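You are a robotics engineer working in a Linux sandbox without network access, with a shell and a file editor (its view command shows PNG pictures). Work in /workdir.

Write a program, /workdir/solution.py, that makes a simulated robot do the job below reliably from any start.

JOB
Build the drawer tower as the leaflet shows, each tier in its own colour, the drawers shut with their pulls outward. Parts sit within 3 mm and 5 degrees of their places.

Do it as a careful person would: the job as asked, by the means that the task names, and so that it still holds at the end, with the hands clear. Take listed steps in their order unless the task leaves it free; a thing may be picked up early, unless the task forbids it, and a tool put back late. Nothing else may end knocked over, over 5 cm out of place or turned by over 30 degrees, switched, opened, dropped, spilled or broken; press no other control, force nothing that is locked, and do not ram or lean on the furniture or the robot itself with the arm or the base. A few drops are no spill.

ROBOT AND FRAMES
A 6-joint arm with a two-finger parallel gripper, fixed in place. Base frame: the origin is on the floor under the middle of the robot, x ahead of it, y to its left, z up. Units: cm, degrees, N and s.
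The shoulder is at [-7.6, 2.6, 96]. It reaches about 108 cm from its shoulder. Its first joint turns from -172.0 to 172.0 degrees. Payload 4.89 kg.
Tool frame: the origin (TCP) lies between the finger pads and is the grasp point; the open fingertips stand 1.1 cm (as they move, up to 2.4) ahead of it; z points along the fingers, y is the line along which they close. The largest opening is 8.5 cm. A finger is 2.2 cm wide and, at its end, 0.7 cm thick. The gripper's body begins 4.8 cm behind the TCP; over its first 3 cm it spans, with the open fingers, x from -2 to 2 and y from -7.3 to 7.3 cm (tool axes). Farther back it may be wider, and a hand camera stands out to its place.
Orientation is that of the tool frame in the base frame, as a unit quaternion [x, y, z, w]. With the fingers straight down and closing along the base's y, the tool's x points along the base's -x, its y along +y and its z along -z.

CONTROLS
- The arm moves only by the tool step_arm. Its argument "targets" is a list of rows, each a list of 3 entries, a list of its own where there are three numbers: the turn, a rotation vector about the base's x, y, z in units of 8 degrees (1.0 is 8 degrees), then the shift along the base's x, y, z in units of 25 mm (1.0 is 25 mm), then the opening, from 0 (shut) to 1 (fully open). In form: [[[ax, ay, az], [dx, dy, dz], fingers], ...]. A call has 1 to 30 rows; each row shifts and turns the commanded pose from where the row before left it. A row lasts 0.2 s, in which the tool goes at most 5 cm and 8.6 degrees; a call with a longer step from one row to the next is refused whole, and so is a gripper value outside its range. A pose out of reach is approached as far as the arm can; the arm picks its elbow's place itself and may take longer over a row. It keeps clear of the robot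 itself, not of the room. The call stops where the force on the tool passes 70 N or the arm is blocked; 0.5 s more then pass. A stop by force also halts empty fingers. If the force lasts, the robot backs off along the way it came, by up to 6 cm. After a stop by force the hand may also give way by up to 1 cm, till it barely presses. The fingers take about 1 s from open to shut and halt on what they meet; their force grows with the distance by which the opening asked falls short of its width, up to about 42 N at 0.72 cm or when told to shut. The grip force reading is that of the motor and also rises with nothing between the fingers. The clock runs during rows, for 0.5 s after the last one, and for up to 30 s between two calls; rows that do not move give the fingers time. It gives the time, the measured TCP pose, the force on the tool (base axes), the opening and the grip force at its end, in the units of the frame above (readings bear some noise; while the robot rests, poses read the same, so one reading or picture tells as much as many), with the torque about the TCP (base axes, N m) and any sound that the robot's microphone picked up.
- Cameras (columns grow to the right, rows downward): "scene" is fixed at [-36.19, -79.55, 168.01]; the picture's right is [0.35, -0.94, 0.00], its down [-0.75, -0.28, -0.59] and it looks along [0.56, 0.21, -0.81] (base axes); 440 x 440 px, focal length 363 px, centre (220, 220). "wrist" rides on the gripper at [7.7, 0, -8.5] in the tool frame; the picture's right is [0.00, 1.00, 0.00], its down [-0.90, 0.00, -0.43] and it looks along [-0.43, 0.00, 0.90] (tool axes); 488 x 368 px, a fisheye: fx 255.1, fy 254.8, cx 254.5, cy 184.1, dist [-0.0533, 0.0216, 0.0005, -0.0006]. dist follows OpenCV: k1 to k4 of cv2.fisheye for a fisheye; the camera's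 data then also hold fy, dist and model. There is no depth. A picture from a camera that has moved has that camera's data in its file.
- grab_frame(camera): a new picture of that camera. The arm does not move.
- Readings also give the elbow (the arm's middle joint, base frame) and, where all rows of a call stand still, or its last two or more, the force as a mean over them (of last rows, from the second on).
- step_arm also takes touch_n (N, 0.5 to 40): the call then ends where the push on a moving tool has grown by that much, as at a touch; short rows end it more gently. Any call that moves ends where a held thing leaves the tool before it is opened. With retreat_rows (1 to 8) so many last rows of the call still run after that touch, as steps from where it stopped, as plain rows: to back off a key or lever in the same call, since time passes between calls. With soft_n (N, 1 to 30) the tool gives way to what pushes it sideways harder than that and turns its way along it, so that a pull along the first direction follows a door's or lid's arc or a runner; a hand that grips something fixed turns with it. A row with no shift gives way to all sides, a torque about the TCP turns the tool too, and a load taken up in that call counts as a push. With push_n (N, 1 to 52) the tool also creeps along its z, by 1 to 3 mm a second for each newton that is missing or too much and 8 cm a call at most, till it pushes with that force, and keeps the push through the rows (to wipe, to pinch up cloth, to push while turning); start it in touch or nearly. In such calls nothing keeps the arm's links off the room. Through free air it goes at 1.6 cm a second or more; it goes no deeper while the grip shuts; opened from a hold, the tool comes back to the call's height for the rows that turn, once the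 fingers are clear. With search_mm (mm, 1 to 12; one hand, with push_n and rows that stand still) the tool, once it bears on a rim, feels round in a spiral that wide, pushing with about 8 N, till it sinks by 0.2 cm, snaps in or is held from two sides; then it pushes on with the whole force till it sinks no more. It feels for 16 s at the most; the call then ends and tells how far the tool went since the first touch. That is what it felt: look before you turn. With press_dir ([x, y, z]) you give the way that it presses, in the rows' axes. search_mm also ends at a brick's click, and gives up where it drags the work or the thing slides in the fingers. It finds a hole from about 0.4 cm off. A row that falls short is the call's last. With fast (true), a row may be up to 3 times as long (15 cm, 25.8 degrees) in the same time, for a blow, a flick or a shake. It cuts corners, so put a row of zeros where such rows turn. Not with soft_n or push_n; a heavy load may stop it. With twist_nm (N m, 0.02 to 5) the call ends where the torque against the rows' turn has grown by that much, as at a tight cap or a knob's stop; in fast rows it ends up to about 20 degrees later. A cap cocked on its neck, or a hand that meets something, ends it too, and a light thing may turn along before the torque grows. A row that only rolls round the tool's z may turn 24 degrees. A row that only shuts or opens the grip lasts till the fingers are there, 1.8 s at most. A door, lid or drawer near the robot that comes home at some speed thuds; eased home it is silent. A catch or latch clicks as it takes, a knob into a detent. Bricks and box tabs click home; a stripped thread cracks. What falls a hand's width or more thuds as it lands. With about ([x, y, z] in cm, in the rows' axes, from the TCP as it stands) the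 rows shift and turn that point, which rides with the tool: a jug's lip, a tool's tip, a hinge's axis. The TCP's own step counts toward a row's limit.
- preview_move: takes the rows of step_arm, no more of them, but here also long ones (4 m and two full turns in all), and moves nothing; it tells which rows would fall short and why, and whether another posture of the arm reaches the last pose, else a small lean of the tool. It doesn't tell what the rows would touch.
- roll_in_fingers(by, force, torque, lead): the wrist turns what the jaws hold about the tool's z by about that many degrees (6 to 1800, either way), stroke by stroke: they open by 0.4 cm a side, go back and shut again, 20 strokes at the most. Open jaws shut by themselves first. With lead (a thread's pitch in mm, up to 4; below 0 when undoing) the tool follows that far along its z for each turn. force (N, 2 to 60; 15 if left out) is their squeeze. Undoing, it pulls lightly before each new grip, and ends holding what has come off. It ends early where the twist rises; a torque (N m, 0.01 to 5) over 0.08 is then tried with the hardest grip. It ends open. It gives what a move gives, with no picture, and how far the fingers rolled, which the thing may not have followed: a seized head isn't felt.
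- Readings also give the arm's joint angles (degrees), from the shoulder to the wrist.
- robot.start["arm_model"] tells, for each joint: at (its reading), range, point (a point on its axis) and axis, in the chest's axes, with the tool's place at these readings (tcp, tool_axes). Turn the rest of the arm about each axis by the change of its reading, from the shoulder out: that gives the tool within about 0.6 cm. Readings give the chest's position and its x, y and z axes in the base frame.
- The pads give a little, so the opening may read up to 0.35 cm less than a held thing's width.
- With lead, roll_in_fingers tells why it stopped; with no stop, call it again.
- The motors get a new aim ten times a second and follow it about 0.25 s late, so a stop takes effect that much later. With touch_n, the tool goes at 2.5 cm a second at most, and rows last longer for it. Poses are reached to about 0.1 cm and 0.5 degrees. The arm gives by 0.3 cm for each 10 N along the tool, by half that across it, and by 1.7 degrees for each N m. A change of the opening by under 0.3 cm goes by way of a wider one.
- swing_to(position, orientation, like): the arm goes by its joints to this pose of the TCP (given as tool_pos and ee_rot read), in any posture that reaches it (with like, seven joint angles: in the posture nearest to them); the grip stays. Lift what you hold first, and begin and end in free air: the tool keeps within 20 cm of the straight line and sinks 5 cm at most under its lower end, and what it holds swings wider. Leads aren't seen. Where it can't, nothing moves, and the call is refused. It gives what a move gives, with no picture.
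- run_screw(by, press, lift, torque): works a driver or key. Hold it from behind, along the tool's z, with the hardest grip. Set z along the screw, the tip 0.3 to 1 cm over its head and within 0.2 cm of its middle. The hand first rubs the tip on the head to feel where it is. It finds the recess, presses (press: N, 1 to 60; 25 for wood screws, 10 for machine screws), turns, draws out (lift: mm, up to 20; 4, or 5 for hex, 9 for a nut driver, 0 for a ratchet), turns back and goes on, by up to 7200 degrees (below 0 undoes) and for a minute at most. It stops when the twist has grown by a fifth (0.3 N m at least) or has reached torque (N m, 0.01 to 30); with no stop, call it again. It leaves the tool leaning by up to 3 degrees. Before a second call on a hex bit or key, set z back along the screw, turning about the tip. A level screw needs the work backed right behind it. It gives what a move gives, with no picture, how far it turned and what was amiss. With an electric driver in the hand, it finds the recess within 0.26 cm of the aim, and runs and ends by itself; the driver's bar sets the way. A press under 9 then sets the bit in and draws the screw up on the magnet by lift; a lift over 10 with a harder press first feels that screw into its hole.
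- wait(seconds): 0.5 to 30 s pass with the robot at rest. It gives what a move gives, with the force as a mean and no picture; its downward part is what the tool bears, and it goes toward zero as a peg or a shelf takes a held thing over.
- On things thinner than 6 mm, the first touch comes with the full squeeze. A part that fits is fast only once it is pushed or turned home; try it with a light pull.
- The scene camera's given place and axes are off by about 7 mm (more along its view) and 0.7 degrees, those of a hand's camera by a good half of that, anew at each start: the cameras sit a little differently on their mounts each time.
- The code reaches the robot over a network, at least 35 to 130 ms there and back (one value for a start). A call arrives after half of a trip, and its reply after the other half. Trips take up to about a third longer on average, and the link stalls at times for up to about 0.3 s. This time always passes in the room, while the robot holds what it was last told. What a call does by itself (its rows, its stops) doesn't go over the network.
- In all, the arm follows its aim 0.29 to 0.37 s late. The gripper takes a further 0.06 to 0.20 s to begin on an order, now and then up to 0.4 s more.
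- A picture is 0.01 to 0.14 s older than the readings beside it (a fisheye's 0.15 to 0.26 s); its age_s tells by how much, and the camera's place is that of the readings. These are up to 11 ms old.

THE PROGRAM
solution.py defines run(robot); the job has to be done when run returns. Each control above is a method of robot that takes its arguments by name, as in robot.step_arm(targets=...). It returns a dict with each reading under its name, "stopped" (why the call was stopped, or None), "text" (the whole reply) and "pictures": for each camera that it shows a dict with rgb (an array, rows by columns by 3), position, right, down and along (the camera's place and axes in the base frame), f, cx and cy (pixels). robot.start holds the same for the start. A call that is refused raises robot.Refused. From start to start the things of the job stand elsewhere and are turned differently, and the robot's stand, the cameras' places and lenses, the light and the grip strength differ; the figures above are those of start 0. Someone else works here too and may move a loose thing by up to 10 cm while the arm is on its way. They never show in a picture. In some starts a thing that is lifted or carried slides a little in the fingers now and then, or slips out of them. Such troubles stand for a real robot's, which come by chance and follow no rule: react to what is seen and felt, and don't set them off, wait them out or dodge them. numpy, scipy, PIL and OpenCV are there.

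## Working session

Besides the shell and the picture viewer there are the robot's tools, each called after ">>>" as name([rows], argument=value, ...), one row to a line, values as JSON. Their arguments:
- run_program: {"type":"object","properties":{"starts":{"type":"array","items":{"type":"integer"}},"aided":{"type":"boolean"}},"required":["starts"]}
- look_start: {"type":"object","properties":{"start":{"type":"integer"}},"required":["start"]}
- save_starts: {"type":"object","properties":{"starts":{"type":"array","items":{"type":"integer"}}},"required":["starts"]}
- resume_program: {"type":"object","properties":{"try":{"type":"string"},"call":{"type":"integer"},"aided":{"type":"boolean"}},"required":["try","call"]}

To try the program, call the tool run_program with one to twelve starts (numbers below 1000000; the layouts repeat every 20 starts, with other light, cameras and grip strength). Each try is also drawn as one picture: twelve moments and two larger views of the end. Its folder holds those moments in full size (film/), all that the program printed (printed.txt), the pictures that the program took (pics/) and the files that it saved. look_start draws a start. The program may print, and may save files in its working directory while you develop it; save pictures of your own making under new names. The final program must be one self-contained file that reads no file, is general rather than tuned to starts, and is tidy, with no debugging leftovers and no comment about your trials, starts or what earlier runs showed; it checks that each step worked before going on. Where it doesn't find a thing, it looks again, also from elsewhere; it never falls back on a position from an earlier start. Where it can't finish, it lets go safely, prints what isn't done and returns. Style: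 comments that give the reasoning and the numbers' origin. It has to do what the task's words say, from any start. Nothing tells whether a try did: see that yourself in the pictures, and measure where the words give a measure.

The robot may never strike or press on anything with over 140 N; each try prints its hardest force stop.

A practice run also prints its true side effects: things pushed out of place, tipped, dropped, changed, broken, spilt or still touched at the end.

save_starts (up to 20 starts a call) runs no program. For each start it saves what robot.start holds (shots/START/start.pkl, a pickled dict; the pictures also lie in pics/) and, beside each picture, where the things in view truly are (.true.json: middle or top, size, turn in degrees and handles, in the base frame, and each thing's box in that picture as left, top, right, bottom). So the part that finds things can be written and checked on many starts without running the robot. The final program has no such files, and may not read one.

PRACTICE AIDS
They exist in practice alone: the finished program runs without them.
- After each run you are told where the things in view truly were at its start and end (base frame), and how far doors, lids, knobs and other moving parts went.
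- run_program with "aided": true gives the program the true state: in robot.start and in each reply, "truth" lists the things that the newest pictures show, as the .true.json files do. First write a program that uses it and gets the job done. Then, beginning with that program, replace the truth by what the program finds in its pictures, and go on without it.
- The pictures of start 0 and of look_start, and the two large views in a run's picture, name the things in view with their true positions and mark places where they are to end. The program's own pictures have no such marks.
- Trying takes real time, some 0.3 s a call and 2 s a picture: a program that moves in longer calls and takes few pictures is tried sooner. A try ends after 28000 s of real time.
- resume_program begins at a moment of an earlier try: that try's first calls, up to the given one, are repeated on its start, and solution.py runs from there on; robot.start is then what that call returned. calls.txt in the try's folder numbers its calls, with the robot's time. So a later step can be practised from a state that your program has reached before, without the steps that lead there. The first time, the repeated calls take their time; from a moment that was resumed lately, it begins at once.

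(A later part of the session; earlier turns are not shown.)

```bash
cd /workdir; tail -7 runs/025_start0/log.txt | cut -c1-150; echo; grep -A22 'STEP 4 ' runs/025_start1/log.txt | grep -v 'gripped\|lifted'| cut -c1-150; echo; grep 'missing\|place\|mount' runs/025_start[23]/log.txt | cut -c1-130 | head -12; echo;  grep -v 'track.*\]  \[\|gripped\|lifted\|refit\|plan\|settled' runs/025_start4/log.txt | cut -c1-170
```

```text
STEP 0 ('base', 'pink') 79.0 call 35
place 8 4.9 [ 70. -64.] -139
  refit 14 pink base 0.94 39.0 [ 0.01  0.01  0.   -0.    0.    0.01]
  gripped 0.4 39.0 [0.22 0.22 0.72] [ 0.07 -0.04 -0.09  0.04 -0.11  0.01]
  lifted 0.4 [ 0.26 -0.41 -2.18] None
  track 15 pink base [0.35 0.4 ] [ 0.07 -0.05  0.   -0.28 -0.    0.07]  [ 0.34  0.01  0.68 -0.42 -6.83  0.28]
TROUBLE the hand met something on its way call 50

STEP 4 ('divider', 'yellow') 287.6 call 142
plan yellow divider 0.0 [-100.65   55.51   57.95  113.46   90.     32.14] [-70.37  39.19  88.01 127.2   90.   -24.84]
  refit 31 yellow divider 0.94 0.0 [ 0.07 -0.02 -0.    0.   -0.    0.66]
  track 32 yellow divider [0.9  0.87] [-0.03  0.05 -0.    0.2  -0.01  0.04]  [-0.08 -0.01 -0.01  0.13  1.16  0.15]
  track 33 yellow divider [0.93 0.94] [-0.02 -0.01  0.   -0.12 -0.   -0.1 ]  [-0.06  0.01  0.13 -0.28 -0.6  -0.12]
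  track 33 pink base [0.87 0.87] [-0.06 -0.01  0.    0.   -0.    0.06]  [-0.   -0.   -0.   -0.    0.    0.02]
  track 33 pink wide drawer [0.92 0.92] [ 0.03  0.    0.   -0.   -0.    0.04]  [ 0. -0. -0. -0.  0.  0.]
  seat [ 0.09  0.02  0.11  0.01 -0.02 -0.04] 0.28
  track 34 pink base [0.85 0.84] [ 0.01  0.01  0.    0.    0.   -0.14]  [-0.   -0.   -0.   -0.   -0.   -0.02]
  track 34 pink wide drawer [0.86 0.86] [ 0.01 -0.    0.   -0.   -0.    0.14]  [-0.   -0.   -0.    0.    0.    0.01]
  check 34 yellow divider 0.86 [-0.09 -0.01  0.    0.46 -0.11  0.13]
STEP 5 ('divider', 'yellow') 325.0 call 164
plan yellow divider 0.0 [-100.59   55.6    57.77  113.37   90.     34.39] [-73.36  40.35  85.84 126.2   90.   -27.92]
  refit 35 yellow divider 0.0 0.0 [ 0.1   0.21 -0.    0.   -0.    2.71]
TROUBLE the yellow divider does not stand as it was last seen call 167
  refit 38 blue small drawer 0.88 15.9 [ 0.06  0.03  0.   -0.    0.    0.09]
  refit 38 white small drawer 0.83 13.3 [ 0.08  0.05 -0.    0.    0.    0.95]
  refit 38 pink cup 0.88 0.0 [ 0.06  0.09  0.   -0.    0.    1.31]
  refit 38 blue side 0.94 0.0 [ 0.02 -0.01 -0.   -0.    0.    0.05]
  refit 38 blue side 0.96 0.0 [ 0.02 -0.02 -0.   -0.   -0.   -0.09]
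  refit 38 white side 0.72 0.0 [ 0.02 -0.03  0.   -0.   -0.    0.02]

runs/025_start2/log.txt:mount [-0.53  0.21  0.66 -0.14  0.3  -0.15] -0.007311141818632905 [-0.06 -0.    0.  ]
runs/025_start2/log.txt:missing []
runs/025_start2/log.txt:TROUBLE there is no free place for the base call 26
runs/025_start2/log.txt:TROUBLE there is no free place for the base call 32
runs/025_start2/log.txt:TROUBLE there is no free place for the base call 38
runs/025_start3/log.txt:mount [ 0.05  0.58  0.43 -0.24  0.15 -0.32] -0.017483980348657724 [-0.05  0.03  0.  ]
runs/025_start3/log.txt:missing []
runs/025_start3/log.txt:place 14 5.6 [ 80. -53.] -158
runs/025_start3/log.txt:place 411 -11.9 [ 60. -48.] -138
runs/025_start3/log.txt:place 411 -11.4 [ 62. -48.] -138
runs/025_start3/log.txt:place 411 -11.0 [ 60. -50.] -140
runs/025_start3/log.txt:place 411 -10.8 [ 62. -50.] -140

mount [-0.33  0.13 -0.05 -0.06  0.16 -0.12] 0.06729236009019246 [-0.05  0.02  0.  ]
missing []
STEP 0 ('base', 'pink') 70.7 call 26
place 4 8.4 [ 48. -35.] -155
STEP 1 ('side', 'pink') 133.3 call 47
  seat [-0.04 -0.02  0.01 -0.06 -0.06 -0.06] 0.86
  check 20 pink side 0.63 [ 0.   -0.08  0.04 -0.48 -0.04 -0.08]
STEP 2 ('side', 'pink') 187.3 call 77
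  track 23 pink side [0.38 0.53] [-0.02  0.02  0.    0.07 -0.01  0.26] MOVED [ 0.01  0.02  0.99 -0.38  2.24 -0.19]
  seat [ 0.05 -0.03  0.27 -0.3  -0.11  0.05] 0.87
  check 24 pink side 0.78 [ 0.01 -0.1   0.03 -0.3  -0.11  0.2 ]
STEP 3 ('wide drawer', 'pink') 236.4 call 105
  seat [ 0.09  0.08  0.27  0.    0.   -0.07] 0.29
  check 28 pink wide drawer 0.92 [ 0.11  0.02  0.    0.29 -0.31  0.03]
STEP 4 ('divider', 'yellow') 281.7 call 133
  LOST [ 50.09 -61.76  84.84] 0.0 stopped in row 7: the held thing left the tool; the commanded pose is now the measured one
TROUBLE a part slipped out of the fingers call 143
STEP 4 ('divider', 'yellow') 310.8 call 150
  seat [ 0.03  0.02  0.13  0.02 -0.02 -0.25] 0.29
  check 36 yellow divider 0.95 [ 0.01 -0.01  0.    0.46  0.07 -0.1 ]
STEP 5 ('divider', 'yellow') 356.1 call 177
TROUBLE the yellow divider does not stand as it was last seen call 180
STEP 5 ('divider', 'yellow') 374.9 call 187
  track 42 yellow divider [0.53 0.64] [ 0.01 -0.    0.   -0.27  0.    0.14] MOVED [ 0.25 -0.02 -0.06 -0.55  1.09  0.21]
  track 43 yellow divider [0.64 0.92] [ 0.01 -0.    0.   -0.09 -0.   -0.17] MOVED [ 0.17  0.   -0.06 -0.   -0.84 -0.18]
  seat [-0.01 -0.05  0.27  0.17 -0.18  0.03] 0.27
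  check 44 yellow divider 0.94 [ 0.01 -0.04 -0.01  0.35  0.09 -0.06]
STEP 6 ('deck', 'white') 418.6 call 215
  LOST [50.36 12.26 88.01] 0.02 stopped in row 8: the held thing left the tool; the commanded pose is now the measured one
TROUBLE a part slipped out of the fingers call 232
STEP 6 ('deck', 'white') 458.1 call 239
  track 51 white deck [0.57 0.92] [-0.02  0.03 -0.02  0.12  0.01  0.13] MOVED [ 0.07 -0.01 -0.81 -0.31 -0.39 -0.09]
  seat [ 0.02 -0.02 -0.04  0.1  -0.11 -0.15] 0.4
  check 53 white deck 0.97 [-0.01  0.   -0.01  0.09 -0.23  0.01]
STEP 7 ('side', 'white') 506.3 call 268
  seat [-0.02 -0.02  0.02 -0.07 -0.12  0.26] 0.87
  check 57 white side 0.72 [ 0.   -0.04  0.   -0.45 -0.02 -0.  ]
STEP 8 ('side', 'white') 557.2 call 296
  track 60 white side [0.42 0.8 ] [ 0.    0.01  0.   -0.02 -0.03  0.09] MOVED [ 0.1   0.01  0.29  0.08 -0.41 -0.04]
  seat [-0.04  0.06  0.34  0.3  -0.08  0.11] 0.88
  check 61 white side 0.8 [ 0.01  0.    0.    0.12 -0.31  0.2 ]
STEP 9 ('deck', 'blue') 601.5 call 322
  track 64 blue deck [0.62 0.91] [ 0.02 -0.    0.   -0.32 -0.11 -0.16] MOVED [-0.    0.03  0.77  0.25 -0.47  0.04]
  seat [-0.02 -0.02 -0.04 -0.03  0.01 -0.05] 0.38
  check 65 blue deck 0.95 [-0.02 -0.   -0.01  0.05 -0.21  0.01]
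STEP 10 ('side', 'blue') 655.2 call 356
  track 68 blue side [0.35 0.79] [-0.05 -0.01 -0.    0.12 -0.01 -0.19] MOVED [ 0.01 -0.02  0.65  0.23  0.94  0.13]
  seat [-0.03 -0.01  0.03 -0.37  0.18  0.02] 0.89
  check 69 blue side 0.64 [-0.03 -0.1   0.05 -0.27  0.36  0.03]
STEP 11 ('side', 'blue') 695.0 call 381
  seat [-0.02  0.01  0.03  0.01 -0.12  0.12] 0.9
  check 73 blue side 0.71 [-0.02 -0.02  0.02  0.26 -0.08  0.05]
STEP 12 ('top', 'blue') 740.7 call 407
  seat [-0.   -0.01 -0.01  0.15  0.04 -0.05] 0.31
  check 77 blue top 0.9 [-0.    0.01 -0.02  0.06 -0.12 -0.02]
STEP 13 ('small drawer', 'white') 792.2 call 436
TROUBLE the white small drawer does not stand as it was last seen call 439
STEP 13 ('small drawer', 'white') 816.4 call 446
  slid True [-0.06 -8.45  0.18 -0.15 -0.08  0.23] [ 0.  -0.4  0.1]
  slid True [-0.02 -3.26  0.17 -0.15 -0.08  0.23] [-0.3 -0.4  0.1]
  pushed None [ 0.52 -0.07 -0.15  0.14  0.14  0.14] [1.  0.3 0.5]
  pushed  -0.037815432808641435 [-0.1 -0.3  0.1]
  check 86 white small drawer 0.86 [ 0.05  0.06  0.01 -0.29  0.1  -0.17]
STEP 14 ('small drawer', 'white') 879.7 call 478
place 316 -13.8 [62.  8.] -82
STEP 14 ('small drawer', 'white') 916.0 call 497
  slid True [ 0.05 -8.41  0.23 -0.23 -0.1   0.14] [-0.8 -0.8 -1. ]
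  slid True [-0.01 -3.36  0.15 -0.23 -0.1   0.14] [-0.3  1.  -1. ]
  pushed None [ 0.5  -0.09 -0.14 -0.15  0.08  0.26] [-0.2 -0.1 -0.7]
  pushed  -0.0012428456820295253 [-0.1 -0.6 -0.5]
  check 94 white small drawer 0.72 [-0.01  0.16  0.01  0.47 -0.19 -0.45]
STEP 15 ('small drawer', 'blue') 977.4 call 528
  track 96 blue small drawer [0.53 0.63] [-0.02  0.01  0.02  0.04 -0.36 -0.19] MOVED [-0.13  0.01  0.08  0.63 -1.32  0.18]
  track 98 blue small drawer [0.42 0.76] [ 0.06 -0.01 -0.01 -0.29  0.03 -0.2 ] MOVED [0.05 0.02 0.2  0.19 4.45 0.05]
  slid True [-0.04 -8.42  0.19  0.07  0.06  0.03] [-0.3  0.  -0.4]
  slid True [-0.17 -3.81  0.16  0.07  0.06  0.03] [ 0.7 -1.4 -0.4]
  pushed None [ 0.52  0.04 -0.17 -0.19  0.08  0.11] [0.7 0.9 0.2]
  pushed  -0.06074139403239215 [ 0.3  0.6 -0.3]
  check 99 blue small drawer 0.92 [-0.04 -0.04 -0.   -0.04 -0.14  0.27]
STEP 16 ('small drawer', 'blue') 1039.5 call 564
  track 101 blue small drawer [0.5  0.68] [-0.02  0.01  0.    0.23 -0.21  0.13] MOVED [-0.12  0.01  0.06  0.39 -1.02  0.12]
  track 103 blue small drawer [0.41 0.69] [ 0.01 -0.01 -0.02 -0.45  0.02 -0.16] MOVED [ 0.08  0.01  0.31  0.15  2.91 -0.02]
  slid False [ 0.1  -9.25  0.15 -0.07  0.02 -0.04] [-0.7  0.8 -0.5]
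TROUBLE the blue small drawer caught on the tower call 587
```

```bash
cd /workdir && wc -l src/*.py dev/*.py && cat build.sh
```

```text
   125 src/10_geometry.py
   156 src/20_shapes.py
   105 src/30_robot_model.py
   299 src/40_vision.py
   227 src/50_finding.py
    83 src/55_paths.py
   107 src/60_arm.py
    72 src/65_grips.py
   494 src/70_job.py
    37 dev/base.py
    59 dev/dims.py
    10 dev/dims2.py
    17 dev/e1.py
    20 dev/e10.py
    14 dev/e11.py
     4 dev/e12.py
    32 dev/e2.py
    22 dev/e3.py
    22 dev/e4.py
    29 dev/e5.py
    16 dev/e6.py
    16 dev/e7.py
     6 dev/e8.py
    34 dev/e9.py
    19 dev/fit2.py
    15 dev/fit3.py
   181 dev/fitdims.py
    33 dev/hook.py
    33 dev/lib.py
    18 dev/mont.py
    17 dev/ov.py
    17 dev/rect.py
    20 dev/t1.py
    26 dev/t10.py
    47 dev/t11.py
    10 dev/t12.py
    26 dev/t13.py
    15 dev/t14.py
    14 dev/t15.py
     8 dev/t16.py
    10 dev/t2.py
    12 dev/t3.py
    12 dev/t4.py
     6 dev/t5.py
    24 dev/t6.py
    11 dev/t7.py
    14 dev/t8.py
     6 dev/t9.py
  2600 total
#!/bin/sh
# ./build.sh [dev files]: practice builds append development hooks
cd /workdir && cat src/*.py "$@" > solution.py && python -m py_compile solution.py
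```

```bash
cd /workdir && cat src/10_geometry.py src/20_shapes.py src/30_robot_model.py
```

```text
import collections
import functools
import itertools

import cv2
import numpy as np
from scipy.spatial import cKDTree
from scipy.spatial.transform import Rotation


class Trouble(Exception):
    """A step did not work out; the text says what was seen or felt."""


# ---------------------------------------------------------------------------
# Poses are 4 x 4 matrices, lengths are in cm and angles in degrees.
# ---------------------------------------------------------------------------

def shift(x=0.0, y=0.0, z=0.0):
    T = np.eye(4)
    T[:3, 3] = x, y, z
    return T


def turn(x=0.0, y=0.0, z=0.0):
    """The pose that turns by this rotation vector."""
    T = np.eye(4)
    T[:3, :3] = cv2.Rodrigues(np.radians([x, y, z]))[0]
    return T


def inverse(T):
    return np.linalg.inv(T)


def carry(T, points):
    return np.asarray(points) @ T[:3, :3].T + T[:3, 3]


def carry_balls(T, balls):
    return np.c_[carry(T, balls[:, :3]), balls[:, 3]]


def twist(six):
    return shift(*six[:3]) @ turn(*six[3:])


def untwist(T):
    return np.r_[T[:3, 3], Rotation.from_matrix(T[:3, :3]).as_rotvec(degrees=True)]


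def between(A, B):
    """Shift and turn, both in the base's axes, that lead from pose A to pose B."""
    return np.r_[B[:3, 3] - A[:3, 3], untwist(B @ inverse(A))[3:]]


def nudged(A, step):
    return shift(*(A[:3, 3] + step[:3])) @ turn(*step[3:]) @ shift(*-A[:3, 3]) @ A


def blend(A, B, share):
    return nudged(A, between(A, B) * share)


def yaw_of(T):
    return np.degrees(np.arctan2(T[1, 0], T[0, 0]))


def tilt_of(T):
    return np.degrees(np.arccos(np.clip(T[2, 2], -1, 1)))


def wrap(angle):
    return (angle + 180) % 360 - 180


def length(v):
    return float(np.linalg.norm(v))


def pointing(heading, lean=0.0):
    """Tool pointing down, its camera looking toward `heading`; the fingers lean that way too."""
    return turn(z=heading) @ turn(y=180 - lean)


def ray_blocked(eye, points, boxes):
    """For each point: does one of the boxes (n x 2 x 3: low, high corner) hide it from the eye?"""
    rays = points - eye
    rays[np.abs(rays) < 1e-9] = 1e-9
    near, far = np.zeros((len(points), len(boxes))), np.ones((len(points), len(boxes)))
    for a in range(3):
        t0, t1 = ((boxes[:, side, a] - eye[a]) / rays[:, a, None] for side in (0, 1))
        near, far = np.maximum(near, np.minimum(t0, t1)), np.minimum(far, np.maximum(t0, t1))
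    return (near < far).any(1)


def box_distance(points, boxes):
    """Distance of each point from the nearest box, negative inside it."""
    over = np.abs(points[:, None] - boxes.mean(1)) - (boxes[:, 1] - boxes[:, 0]) / 2
    return (np.linalg.norm(np.maximum(over, 0), axis=2) + np.minimum(over.max(2), 0)).min(1)


def balls_in(boxes, largest):
    """Balls (x, y, z, radius) that line the boxes, for collision checks."""
    out = []
    for low, high in boxes:
        radius = min(largest, (high - low).min() / 2)
        counts = np.ceil((high - low - 2 * radius) / (1.5 * largest) - 1e-6).astype(int) + 1
        index = np.indices(counts).reshape(3, -1).T
        index = index[((index == 0) | (index == counts - 1)).any(1)]
        centres = low + radius + index / np.maximum(counts - 1, 1) * (high - low - 2 * radius)
        out.append(np.c_[centres, np.full(len(centres), radius)])
    return np.vstack(out)


def mirrored(boxes, axis):
    """The boxes (x0, x1, y0, y1, z0, z1) and their mirror images along an axis."""
    out = []
    for box in boxes:
        image = list(box)
        image[2 * axis:2 * axis + 2] = -box[2 * axis + 1], -box[2 * axis]
        out += [tuple(box), tuple(image)]
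    return out


# ---------------------------------------------------------------------------
# The kit. Sizes were measured by fitting these models to close pictures from
# many sides. Each part's x runs across the tower, y to its back and z up.
# ---------------------------------------------------------------------------

class Shape:
    """A solid made of boxes, less `cut`, plus `extra`, with points along its edges."""

    SPACING = 0.3

    def __init__(self, solid, cut=(), extra=()):
        spans = np.array([*solid, *cut, *extra], float).reshape(-1, 3, 2)
        self.grid = [np.unique(spans[:, a].round(3)) for a in range(3)]
        cells = np.stack(np.meshgrid(*[(g[1:] + g[:-1]) / 2 for g in self.grid], indexing="ij"), -1)
        self.filled = np.zeros(cells.shape[:3], bool)
        for i, span in enumerate(spans):
            inside = ((cells > span[:, 0]) & (cells < span[:, 1])).all(-1)
            self.filled[inside] = not len(solid) <= i < len(solid) + len(cut)
        self.boxes = self._merge_cells()
        self.low, self.high = self.boxes[:, 0].min(0), self.boxes[:, 1].max(0)
        self.middle, self.radius = (self.low + self.high) / 2, length(self.high - self.low) / 2
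        self.corners = np.array(list(itertools.product(*zip(self.low, self.high))))
        self.balls = balls_in([(self.low, self.high)], 0.7)
        self._trace_edges()
        self._spot_faces()

    def _merge_cells(self):
        left, boxes = self.filled.copy(), []
        while left.any():
            low = np.argwhere(left)[0]
            high = low + 1
            for a in range(3):
                step = np.eye(3, dtype=int)[a]
                while high[a] < left.shape[a] and self.filled[tuple(map(slice, low, high + step))].all():
                    high = high + step
            left[tuple(map(slice, low, high))] = False
            boxes.append([[self.grid[a][end[a]] for a in range(3)] for end in (low, high)])
        return np.array(boxes)

    def _trace_edges(self):
        """A grid line is an outer edge where one of its four cells is filled, an inner one with three."""
        rows, padded = [], np.pad(self.filled, 1)
        for a in range(3):
            b, c = (a + 1) % 3, (a + 2) % 3
            cells = padded.transpose(a, b, c)[1:-1]
            for j, k in itertools.product(range(len(self.grid[b])), range(len(self.grid[c]))):
                first = 0
                for four, run in itertools.groupby(map(tuple, cells[:, j:j + 2, k:k + 2].reshape(-1, 4))):
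                    last = first + len(list(run))
                    begin, end = self.grid[a][first] + 0.1, self.grid[a][last] - 0.1   # corners are blurred
                    first = last
                    if sum(four) not in (1, 3) or end - begin < 0.09:
                        continue
                    outer = sum(four) == 1
                    odd = four.index(outer)
                    point, outward = np.zeros(3), np.zeros(3)
                    point[[b, c]] = self.grid[b][j], self.grid[c][k]
                    outward[[b, c]] = (np.array([odd // 2, odd % 2]) * 2 - 1) * (-1 if outer else 1)
                    count = max(1, int((end - begin) / self.SPACING))
                    for i in range(count):
                        point[a] = begin + (i + 0.5) / count * (end - begin)
                        rows.append([*point, *np.eye(3)[a], *outward, outer, a * 10000 + j * 100 + k])
        rows = np.array(rows)
        self.points, self.along, self.outward = rows[:, :3], rows[:, 3:6], rows[:, 6:9]
        self.outer = rows[:, 9] > 0
        _, self.line, counts = np.unique(rows[:, 10], return_inverse=True, return_counts=True)
        self.rarity = counts[self.line] ** -0.7     # short edges tell parts apart; long ones are everywhere

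    def _spot_faces(self):
        """Points just off the surface, to read the part's colour at."""
        spots = []
        for low, high in self.boxes:
            counts = np.maximum(1, ((high - low) / 1.2).astype(int))
            for a, side in itertools.product(range(3), (0, 1)):
                axes = [low[i] + (np.arange(counts[i]) + 0.5) / counts[i] * (high - low)[i] for i in range(3)]
                axes[a] = [high[a] + 0.02 if side else low[a] - 0.02]
                spots += itertools.product(*axes)
        spots = np.array(spots)
        self.spots = spots[box_distance(spots, self.boxes) > 0.01]


TABLE = 75.0        # height of the table's top
TRAY = 0.5          # the floor of the kit's trays lies this much higher
PLATE = 0.8         # thickness of base, decks and top
FEET = 0.2          # under the base
WALL = 4.6          # clear height of a tier
TIER = PLATE + WALL
ROUNDED = 0.03      # edges are rounded, so they appear this much lower
FACE = PLATE - ROUNDED
SIDE_X = 6.55       # middle of the side panels' slots
GROOVE_X = 2.0      # middle of the wide drawer's grooves
RACK_PITCH = 3.6    # between the sides as they come


def slots(*middles):
    return mirrored(mirrored([(6.25, 6.85, y - 0.65, y + 0.65, -1, 1) for y in middles], 0), 1)


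def drawer(half, extra=()):
    """Origin under the middle of the box; the pull points to -y."""
    return Shape([(-half, half, -4.65, 4.65, 0, 4.2 - ROUNDED), (-1.27, 1.27, -5.97, -4.65, 2.28, 2.67)],
                 [(0.24 - half, half - 0.24, -4.42, 4.42, 0.28, 5)], extra)


FLOOR = (-7.15, 7.15, -5, 5, 0, FACE)
BACK = (-6.02, 6.02, 4.63, 5, FACE, 5.3 - ROUNDED)
RIBS = mirrored(mirrored([(x - 0.1, x + 0.1, 4.0, 4.42, 0.28, 3.35)
                          for x in (GROOVE_X - 0.32, GROOVE_X + 0.32)], 0), 1)
SHAPES = {
    "base": Shape([FLOOR, BACK], slots(1.4)),
    "deck": Shape([FLOOR, BACK, (-0.05, 0.05, -4.3, 4.63, FACE, 1.1)], slots(1.4, 3.6)),
    "top": Shape([FLOOR, (-5.82, 5.82, -4.61, 4.61, FACE, 2.4 - ROUNDED)],
                 slots(3.6) + [(-5.5, 0.69, -4.3, 4.3, FACE, 3), (1.03, 5.5, -4.3, -0.46, FACE, 3),
                               (1.03, 5.5, -0.12, 4.3, FACE, 3)]),
    # A side's origin lies under its body, between the lower tabs. The tabs' chamfers are drawn as steps.
    "side": Shape([(-0.435, 0.435, -4.95, 4.95, 0, WALL - ROUNDED)]
                  + mirrored([(-0.24, 0.24, 3.0, 4.2, WALL - ROUNDED, WALL + 0.47), (-0.24, 0.24, 0.8, 2.0, -0.47, 0),
                              (-0.16, 0.16, 3.12, 4.08, WALL + 0.47, WALL + 0.7),
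                              (-0.16, 0.16, 0.92, 1.88, -0.7, -0.47)], 1)),
    "divider": Shape([(-0.15, 0.15, -4.3, 4.3, 0, 3.68)]),
    "wide drawer": drawer(5.94, RIBS),
    "small drawer": drawer(2.86),
    # The cup is 4.2 cm wide, but its corners are well rounded.
    "cup": Shape([(-2.05, 2.05, -2.05, 2.05, 0, 6.2 - ROUNDED)], [(-1.84, 1.84, -1.84, 1.84, 0.25, 7)]),
    # An A3 sheet, with 1.5 cm to spare all round for the scene camera's error.
    "leaflet": Shape([(-22.5, 22.5, -1.5, 3, 0, 31.2)]),
}

# What the kit holds, in the order in which it is looked for: large and plain to see first.
KIT = [("base", "pink", 1), ("deck", "blue", 1), ("deck", "white", 1), ("top", "blue", 1),
       ("wide drawer", "pink", 1), ("small drawer", "blue", 2), ("small drawer", "white", 2),
       ("cup", "pink", 1), ("side", "blue", 2), ("side", "white", 2), ("side", "pink", 2),
       ("divider", "yellow", 2)]

RACKED = ("side", "divider")    # these cannot stand by themselves

# Turns about z that leave a part looking and fitting the same.
ALIKE = {"side": (0, 180), "divider": (0, 180), "cup": (0, 90, 180, 270)}


class Part:
    def __init__(self, kind, colour, pose):
        self.kind, self.colour, self.shape, self.pose = kind, colour, SHAPES[kind], pose
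        self.facing = 0.0       # how much speaks for this end being the front

    def __str__(self):
        return f"{self.colour} {self.kind}"

    @property
    def middle(self):
        return carry(self.pose, self.shape.middle)

    def at(self, pose):
        return Part(self.kind, self.colour, pose)


# ---------------------------------------------------------------------------
# The robot's own shape and joints.
# ---------------------------------------------------------------------------

WIDEST = 8.5


def tip_ahead(gap):
    """How far the fingertips stand ahead of the TCP: they swing on 5.68 cm links (1.1 open, 2.4 shut)."""
    return np.sqrt(5.68 ** 2 - (gap / 2 - 0.55) ** 2) - 3.21


def finger_boxes(gap):
    """Pads, fingers and their links in the tool frame."""
    half, tip = gap / 2, tip_ahead(gap)
    boxes = [(-1.1, 1.1, half, half + 0.75, tip - 3.75, tip),
             (-0.8, 0.8, half + 0.7, half + 1.25, tip - 3.75, tip - 1.5)]
    swing = np.radians(46 * (1 - gap / WIDEST) - 7)
    crank = 3.06 + 3.17 * np.cos(swing), -8.35 + 3.17 * np.sin(swing)
    inner, outer = (half + 0.77, tip - 4.45), (half + 2.57, tip - 5.1)
    for begin, end, width in (((1.32, -7.75), inner, 1.95), (inner, outer, 1.35), (outer, crank, 1.1)):
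        boxes += [(-width, width, y - 0.55, y + 0.55, z - 0.55, z + 0.55) for y, z in np.linspace(begin, end, 6)]
    return as_corners(mirrored(boxes, 1))


def as_corners(boxes):
    return np.array(boxes, float).reshape(-1, 3, 2).transpose(0, 2, 1)


PALM = as_corners([(-2, 2, -4.2, 4.2, -9, -6.2), (-3.2, 3.2, -4.2, 4.2, -10, -7.8), (-3.9, 3.9, -4.2, 4.2, -19, -10)])
CAMERA_CASE = as_corners([(3.9, 10.8, -2.6, 2.6, -14, -7.0)])


@functools.cache
def hand_balls(gap):
    """The fingers' balls come first."""
    return np.vstack([balls_in(finger_boxes(gap), 0.55), balls_in(np.vstack([PALM, CAMERA_CASE]), 1.2)])


class Kinematics:
    """The arm with its elbow up and its wrist ahead, the posture that reaches farthest."""

    def __init__(self, start):
        model = start["arm_model"]
        point, axis = np.array(model["point"]), np.array(model["axis"])
        self.hub = point[0] + start["chest position"]

        def across(a, b):
            return length(np.cross(point[b] - point[a], axis[a]))
        self.upper, self.fore, self.wrist = across(1, 3), across(3, 4), across(6, 5)
        self.offset = (point[5] - point[0]) @ axis[1]
        self.hand = (model["tcp"] - point[5]) @ axis[6]
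        # Keep off the joints' ends, the stretched elbow and the wrist's straight positions.
        self.limits = np.delete(np.array(model["range"]), 2, 0) + [4, -4]
        self.limits[2, 0], self.limits[4] = 14, (25, 155)
        self.limits[0, 0] = -108    # preview_move shows the arm meeting the robot's body from -109 on

    def polar(self, point):
        d = np.asarray(point)[:2] - self.hub[:2]
        return length(d), np.degrees(np.arctan2(d[1], d[0]))

    def spot(self, radius, bearing, height):
        return np.r_[self.hub[:2] + radius * turn(z=bearing)[:2, 0], height]

    def joints(self, T):
        """The six joint angles for a tool pose, or None out of reach."""
        z = T[:3, 2]
        centre = T[:3, 3] - self.hand * z - self.hub
        radius = length(centre[:2])
        if radius < 28:     # the hand would come near the robot's own column
            return None
        q1 = np.arctan2(centre[1], centre[0]) - np.arcsin(self.offset / radius)
        ahead, side = np.array([np.cos(q1), np.sin(q1), 0]), np.array([-np.sin(q1), np.cos(q1), 0])
        link = np.cross(z, side)
        link /= max(length(link), 1e-9)
        end = centre - self.wrist * link
        r, h = end @ ahead, end[2]
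        bend = (r * r + h * h - self.upper ** 2 - self.fore ** 2) / (2 * self.upper * self.fore)
        if abs(bend) > 1:
            return None
        q3 = np.arccos(bend)
        q2 = np.arctan2(r, h) - np.arctan2(self.fore * np.sin(q3), self.upper + self.fore * bend)
        q4 = q2 + q3 - np.arctan2(-link[2], link @ ahead)
        q5 = np.arccos(np.clip(z @ side, -1, 1))
        q6 = np.arctan2(link @ T[:3, 1], -link @ T[:3, 0])
        q = np.degrees([q1, q2, q3, q4, q5, q6])
        return q if (q >= self.limits[:, 0]).all() and (q <= self.limits[:, 1]).all() else None

    def frames(self, q):
        """Elbow, forearm's end, wrist's middle and tool, as poses."""
        elbow = shift(*self.hub) @ turn(z=q[0]) @ turn(y=q[1]) @ shift(z=self.upper) @ turn(y=q[2])
        end = elbow @ shift(z=self.fore) @ turn(y=-q[3])
        centre = end @ shift(self.wrist, self.offset) @ turn(x=90 - q[4]) @ turn(y=180)
        return elbow, end, centre, centre @ turn(z=q[5]) @ shift(z=self.hand)

    def tool(self, q):
        return self.frames(q)[3]

    def link_balls(self, q):
        elbow, end, centre, _ = self.frames(q)
        path = [elbow[:3, 3], end[:3, 3], carry(end, [0, self.offset, 0]), centre[:3, 3]]
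        points = np.vstack([np.linspace(a, b, n) for a, b, n in zip(path, path[1:], (10, 4, 3))])
        return np.c_[points, np.full(len(points), 6.0)]     # the joints' housings are 12 cm thick at most
```

```bash
cd /workdir && cat src/40_vision.py
```

```text
# ---------------------------------------------------------------------------
# Measuring: the models' edges are fitted to the edges in the hand camera's pictures.
# ---------------------------------------------------------------------------

class View:
    """One picture. `mount` is shared by all views of a camera: its error on its mount."""

    def __init__(self, picture, mount, tool=None, gap=WIDEST):
        self.lens, self.tool, self.mount = picture, tool, mount
        self.given = shift(*picture["position"])
        self.given[:3, :3] = Rotation.from_matrix(
            np.column_stack([picture["right"], picture["down"], picture["along"]])).as_matrix()
        rgb = picture["rgb"].astype(np.float32)
        self.image = cv2.GaussianBlur(rgb * (0.8 / np.percentile(rgb.max(2), 90)), (0, 0), 0.6)
        self.hand = np.vstack([finger_boxes(gap), PALM]) + [[[-0.12], [0.12]]]
        self.nudge = np.eye(4)      # this picture's own small error of pose

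    @property
    def camera(self):
        return self.given @ self.mount @ self.nudge

    def pixels(self, local):
        """Pinhole or fisheye projection of points in the camera's frame."""
        lens = self.lens
        if "dist" not in lens:
            return local[:, :2] / local[:, 2:].clip(1e-6) * lens["f"] + [lens["cx"], lens["cy"]]
        off = np.hypot(local[:, 0], local[:, 1]) + 1e-9
        angle = np.arctan2(off, local[:, 2])
        scale = angle * np.polyval([*lens["dist"][::-1], 1], angle ** 2) / off
        return local[:, :2] * scale[:, None] * [lens["f"], lens["fy"]] + [lens["cx"], lens["cy"]]

    def uncovered(self):
        """1 for the pixels that the hand leaves free."""
        free = np.ones(self.image.shape[:2], np.float32)
        if self.tool is not None:
            for low, high in self.hand:
                corners = carry(inverse(self.given) @ self.tool, list(itertools.product(*zip(low, high))))
                if corners[:, 2].min() > 1:
                    cv2.fillConvexPoly(free, cv2.convexHull(self.pixels(corners).astype(np.int32)), 0)
            free[-45:] = 0      # the palm, too near for its corners to give its outline
        return cv2.erode(free, np.ones((15, 15)))

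    def project(self, points):
        """Pixels of base-frame points, and which lie in the picture, clear of its black rim."""
        local = carry(inverse(self.camera), points)
        uv = self.pixels(local)
        inside = ((uv > 5) & (uv < np.array(self.image.shape[1::-1]) - 6)).all(1)
        return uv, inside & (local[:, 2] > 0.6 * np.linalg.norm(local, axis=1))

    def visible(self, points, parts):
        """Which points are in the picture and hidden by neither the hand nor one of the parts."""
        seen, eye = self.project(points)[1], self.camera[:3, 3]
        solids = [] if self.tool is None else [(self.tool, self.hand)]
        if seen.any():
            middle = points[seen].mean(0)
            spread, ray = np.linalg.norm(points[seen] - middle, axis=1).max(), middle - eye
            for part in parts:
                share = np.clip((part.middle - eye) @ ray / (ray @ ray), 0, 1)
                if length(eye + share * ray - part.middle) < spread + part.shape.radius:
                    solids.append((part.pose, part.shape.boxes))
        for pose, boxes in solids:
            back = inverse(pose)
            seen[seen] = ~ray_blocked(carry(back, eye), carry(back, points[seen]), boxes)
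        return seen

    def colours(self, uv):
        uv = uv.astype(np.float32)
        return cv2.remap(self.image, uv[..., 0], uv[..., 1], cv2.INTER_CUBIC, borderMode=cv2.BORDER_REPLICATE)


class Edges:
    """The edge points of some parts that one view should show."""

    CLEAR = 0.07    # a change of colour per pixel from which on an edge counts in full

    def __init__(self, view, parts, others):
        self.view, self.parts, self.picked = view, parts, []
        for part in parts:
            shape = part.shape
            # Farther than 20 cm, every second point will do.
            every = 1 if length(part.middle - view.camera[:3, 3]) < 20 else 2
            index = np.arange(0, len(shape.points), every)
            points = carry(part.pose, shape.points[index] + 0.012 * shape.outward[index])
            keep = view.visible(points, [*parts, *others])
            if part.kind == "divider":      # the holder hides its lower half
                keep &= points[:, 2] > TABLE + 2.6
            self.picked.append(index[keep])
        self.count = sum(map(len, self.picked))
        if self.count:
            self.place()
            self._weigh()

    def gather(self, value):
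        return np.concatenate([value(part)[index] for part, index in zip(self.parts, self.picked)])

    def place(self):
        """Where the points fall now, and how many pixels they move across their edge per cm."""
        self.points = self.gather(lambda p: carry(p.pose, p.shape.points))
        along = self.gather(lambda p: p.shape.along @ p.pose[:3, :3].T)
        camera = self.view.camera
        local = carry(inverse(camera), self.points)
        self.uv = self.view.pixels(local)
        slope = np.stack([self.view.pixels(local + 1e-3 * camera[a, :3]) - self.uv for a in range(3)], 2) * 1e3
        tangent = np.einsum("nij,nj->ni", slope, along)
        self.stretch = np.linalg.norm(tangent, axis=1) + 1e-9
        self.tangent = tangent / self.stretch[:, None]
        self.normal = self.tangent[:, ::-1] * [-1, 1]
        self.gain = np.einsum("ni,nij->nj", self.normal, slope)

    def _weigh(self):
        """Inner edges are faint, edges seen end-on say little, and close pairs blur into one."""
        self.weight = np.where(self.gather(lambda p: p.shape.outer), 1, 0.3)
        self.weight *= np.minimum(1, self.stretch / np.linalg.norm(self.gain, axis=1).clip(1e-6) * 1.3)
        line = self.gather(lambda p: p.shape.line + 1e5 * self.parts.index(p))
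        a, b = cKDTree(self.uv).query_pairs(4.5, output_type="ndarray").T
        close = ((line[a] != line[b]) & (np.abs((self.tangent[a] * self.tangent[b]).sum(1)) > 0.85)
                 & (np.abs(((self.uv[a] - self.uv[b]) * self.normal[a]).sum(1)) < 2.4))
        self.crowded = np.isin(np.arange(self.count), np.r_[a[close], b[close]])
        self.best = self.weight * np.where(self.crowded, 0.15, 1) / 0.4 ** 2     # a good point is within 0.4 px

    def jacobian(self, frame):
        """Pixels across the edge per cm and degree of a twist in `frame`."""
        R = frame[:3, :3]
        return np.c_[self.gain @ R, np.radians(np.cross(self.points - frame[:3, 3], self.gain) @ R)]

    def profiles(self, reach):
        """The change of colour across each edge point, every half pixel up to `reach` pixels away."""
        steps = np.arange(-2 * reach - 1, 2 * reach + 2) / 2
        lines = self.uv[:, None] + self.normal[:, None] * steps[:, None]
        colour = sum(self.view.colours(lines + side * self.tangent[:, None]) for side in (-1.2, 0, 1.2)) / 3
        return np.linalg.norm(colour[:, 2:] - colour[:, :-2], axis=2)

    def match(self, reach):
        """For each point: the way to the likeliest edge in the picture, and how clear that is (0 to 1)."""
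        change = self.profiles(reach + 1)
        steps = np.arange(1, change.shape[1] - 1) / 2 - reach - 1
        inner = change[:, 1:-1]
        score = ((inner >= change[:, :-2]) & (inner > change[:, 2:])) * np.sqrt(inner) * np.exp(-(steps / reach) ** 2 * 1.4)
        best, rows = score.argmax(1), np.arange(self.count)
        before, peak, after = (change[rows, best + i] for i in range(3))
        way = steps[best] + 0.25 * (before - after) / np.minimum(before - 2 * peak + after, -1e-9)
        return way, np.minimum(1, peak / self.CLEAR) * (score.max(1) > 0)

    def residuals(self, reach):
        """Ways to the edges with their least-squares weights."""
        way, clear = self.match(reach)
        robust = np.clip(1 - (way / (0.8 * reach)) ** 2, 0, 1) ** 2
        return way, self.best * clear ** 2 * robust


def edges_of(parts, views, others):
    return [edges for edges in (Edges(view, parts, others) for view in views) if edges.count >= 8]


def move(parts, frame, six):
    """Move the parts as one by a twist in `frame`; returns the frame moved along."""
    moved = frame @ twist(six)
    for part in parts:
        part.pose = moved @ inverse(frame) @ part.pose
    return moved


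def scan(parts, views, others, frame, spans):
    """Try all twists on a grid within `spans` and take the one that puts most points on edges.

    Thin walls have edges a few pixels apart, between which a plain fit would get caught.
    """
    found = edges_of(parts, views, others)
    if not found:
        return frame
    slopes = np.vstack([edges.jacobian(frame) for edges in found])
    reach = int(min(45, np.percentile(np.abs(slopes) @ spans, 80))) + 2
    change = np.vstack([edges.profiles(reach) for edges in found])
    weight = np.concatenate([edges.weight * np.where(edges.crowded, 0.5, 1) for edges in found])
    gain = change / (change + Edges.CLEAR) * weight[:, None]
    every = len(gain) // 500 + 1
    gain, slopes = np.pad(gain[::every], ((0, 0), (1, 1))), slopes[::every]
    # One step of the grid moves the points by about 1.2 px, or more if the grid would be too large.
    steps = spans * np.sqrt((slopes ** 2).mean(0)) / 1.2
    while np.prod(2 * np.ceil(steps) + 1) > 20000:
        steps *= 0.9
    grid = np.stack(np.meshgrid(*[np.linspace(-s, s, 2 * int(np.ceil(n)) + 1) for s, n in zip(spans, steps)]), -1)
    grid = grid.reshape(-1, 6).astype(np.float32)
    scores = np.zeros(len(grid))
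    for row, slope in zip(gain, slopes.astype(np.float32)):
        scores += row[np.clip((2 * (grid @ slope + reach) + 1.5).astype(int), 0, len(row) - 1)]
    scores *= 1 - 0.03 * (np.abs(grid) / np.maximum(spans, 1e-6)).max(1)    # in doubt, stay near
    return move(parts, frame, grid[scores.argmax()].astype(float))


def fit(parts, views, others, frame, sigmas, spans=None, reaches=(4, 3, 2, 2)):
    """Move the parts as one onto their edges. `sigmas` tell how far each twist in `frame` may be off."""
    prior, stiffness = frame, 1 / np.array(sigmas, float) ** 2
    if spans is not None:
        frame = scan(parts, views, others, frame, np.array(spans, float))
    found = edges_of(parts, views, others)
    for reach in reaches:
        # Points share their errors in runs along an edge, so they count a fifth each.
        normal, right = np.diag(stiffness), -stiffness * untwist(inverse(prior) @ frame)
        for edges in found:
            edges.place()
            slopes, (way, weight) = edges.jacobian(frame), edges.residuals(reach)
            normal += 0.2 * slopes.T @ (slopes * weight[:, None])
            right += 0.2 * slopes.T @ (weight * way)
        frame = move(parts, frame, np.linalg.solve(normal, right))
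    return np.sqrt(np.diag(np.linalg.inv(normal)))


def tally(parts, views, others):
    """How much of the parts' edges the pictures show within a pixel of its place, and how much they should."""
    hit = total = 0
    for edges in edges_of(parts, views, others):
        way, clear = edges.match(2)
        near = np.abs(way) < np.where(edges.crowded, 1.5, 1.0)
        weight = edges.weight * edges.gather(lambda p: p.shape.rarity)
        hit += (weight * near * np.clip(2.5 * clear - 0.35, 0, 1)).sum()
        total += weight.sum()
    return hit, total


def support(parts, views, others):
    hit, total = tally(parts, views, others)
    return hit / (total + 0.5)


def track(parts, views, others, frame, steady, free, spans):
    """Fit parts that should not have moved, but may have; returns their support.

    A view that shows little of them can be fitted in many ways. So they are held near their known place
    (sigmas `steady`), unless a search (`free`, `spans`) finds a clearly other and clearly better one.
    """
    same, moved = ([part.at(part.pose) for part in parts] for _ in range(2))
    fit(same, views, others, frame, steady, reaches=(3, 2, 2))
    fit(moved, views, others, frame, free, spans)
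    scores = support(same, views, others), support(moved, views, others)
    change = untwist(inverse(frame) @ moved[0].pose @ inverse(same[0].pose) @ frame)
    clear = (np.abs(change) > (0.12, 0.12, 0.2, 1.2, 1.2, 1.2)).any() and scores[1] > scores[0] + 0.06
    log("  track", views[0].id, parts[0], np.round(scores, 2), untwist(inverse(frame) @ same[0].pose @ inverse(parts[0].pose) @ frame), "MOVED" if clear else "", change)
    for part, fitted in zip(parts, moved if clear else same):
        part.pose = fitted.pose
    return scores[int(clear)]


def colour_masks(rgb):
    """Which of the kit's colours each pixel has; wide enough for any of the cameras' casts."""
    r, g, b = np.moveaxis(np.asarray(rgb, np.float32) + 0.02, -1, 0)
    most, least = np.maximum(np.maximum(r, g), b), np.minimum(np.minimum(r, g), b)
    return {"pink": (r > 1.3 * g) & (b > 1.05 * g) & (r > b),
            "blue": (b > 1.4 * r) & (g > 1.1 * r) & (b > g),
            "yellow": (g > 1.6 * b) & (r > 0.95 * g) & (r < 1.45 * g),
            "white": (most < 1.35 * least) & (most > 0.2),
            "bright": (most < 1.35 * least) * np.clip((most - 0.45) / 0.15, 0, 1)}


def colour_share(part, views, others):
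    """The share of the part's visible surface that has its colour."""
    spots, hits = carry(part.pose, part.shape.spots), [False]
    if part.kind == "divider":
        spots = spots[spots[:, 2] > TABLE + 2.6]
    for view in views:
        seen = spots[view.visible(spots, [part, *others])]
        if len(seen):
            hits += list(colour_masks(view.colours(view.project(seen)[0][None]))[part.colour][0])
    return np.mean(hits)


def resting_frame(part):
    """Level axes at the part's middle, with y along the part's own."""
    along = part.pose[:3, 1 if abs(part.pose[2, 1]) < 0.7 else 2]
    return shift(*part.middle) @ turn(z=np.degrees(np.arctan2(-along[0], along[1])))


def calibrate(parts, views, reaches, height_sigma):
    """Fit the camera's mounting error together with the resting parts' places, over many views."""
    mount, size = views[0].mount, 6 + 6 * (len(parts) + len(views))
    # The mount is off by some 4 mm and 0.4 degrees, a reading by 0.3 mm and 0.06 degrees.
    stiffness = 1 / np.r_[[0.5] * 3, [0.6] * 3, [5, 5, height_sigma, 1e-3, 1e-3, 20] * len(parts),
                          ([0.03] * 3 + [0.06] * 3) * len(views)] ** 2
    for reach in reaches:
        now = np.r_[untwist(mount), np.zeros(6 * len(parts)), *[untwist(view.nudge) for view in views]]
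        normal, right = np.diag(stiffness), -stiffness * now
        for i, part in enumerate(parts):
            for edges in edges_of([part], views, [p for p in parts if p is not part]):
                way, weight = edges.residuals(reach)
                if weight.sum() < 0.2 * edges.best.sum():       # the part was moved before or since this view
                    continue
                of_camera = -edges.jacobian(edges.view.camera)
                slopes = np.c_[of_camera, edges.jacobian(resting_frame(part)), of_camera]
                index = (6 * np.array([0, 1 + i, 1 + len(parts) + views.index(edges.view)])[:, None] + range(6)).ravel()
                normal[np.ix_(index, index)] += 0.2 * slopes.T @ (slopes * weight[:, None])
                right[index] += 0.2 * slopes.T @ (weight * way)
        step = np.linalg.solve(normal, right).reshape(size // 6, 6)
        mount[:] = mount @ twist(step[0])
        for part, six in zip(parts, step[1:]):
            move([part], resting_frame(part), six)
        for view, six in zip(views, step[1 + len(parts):]):
            view.nudge = view.nudge @ twist(six)
```

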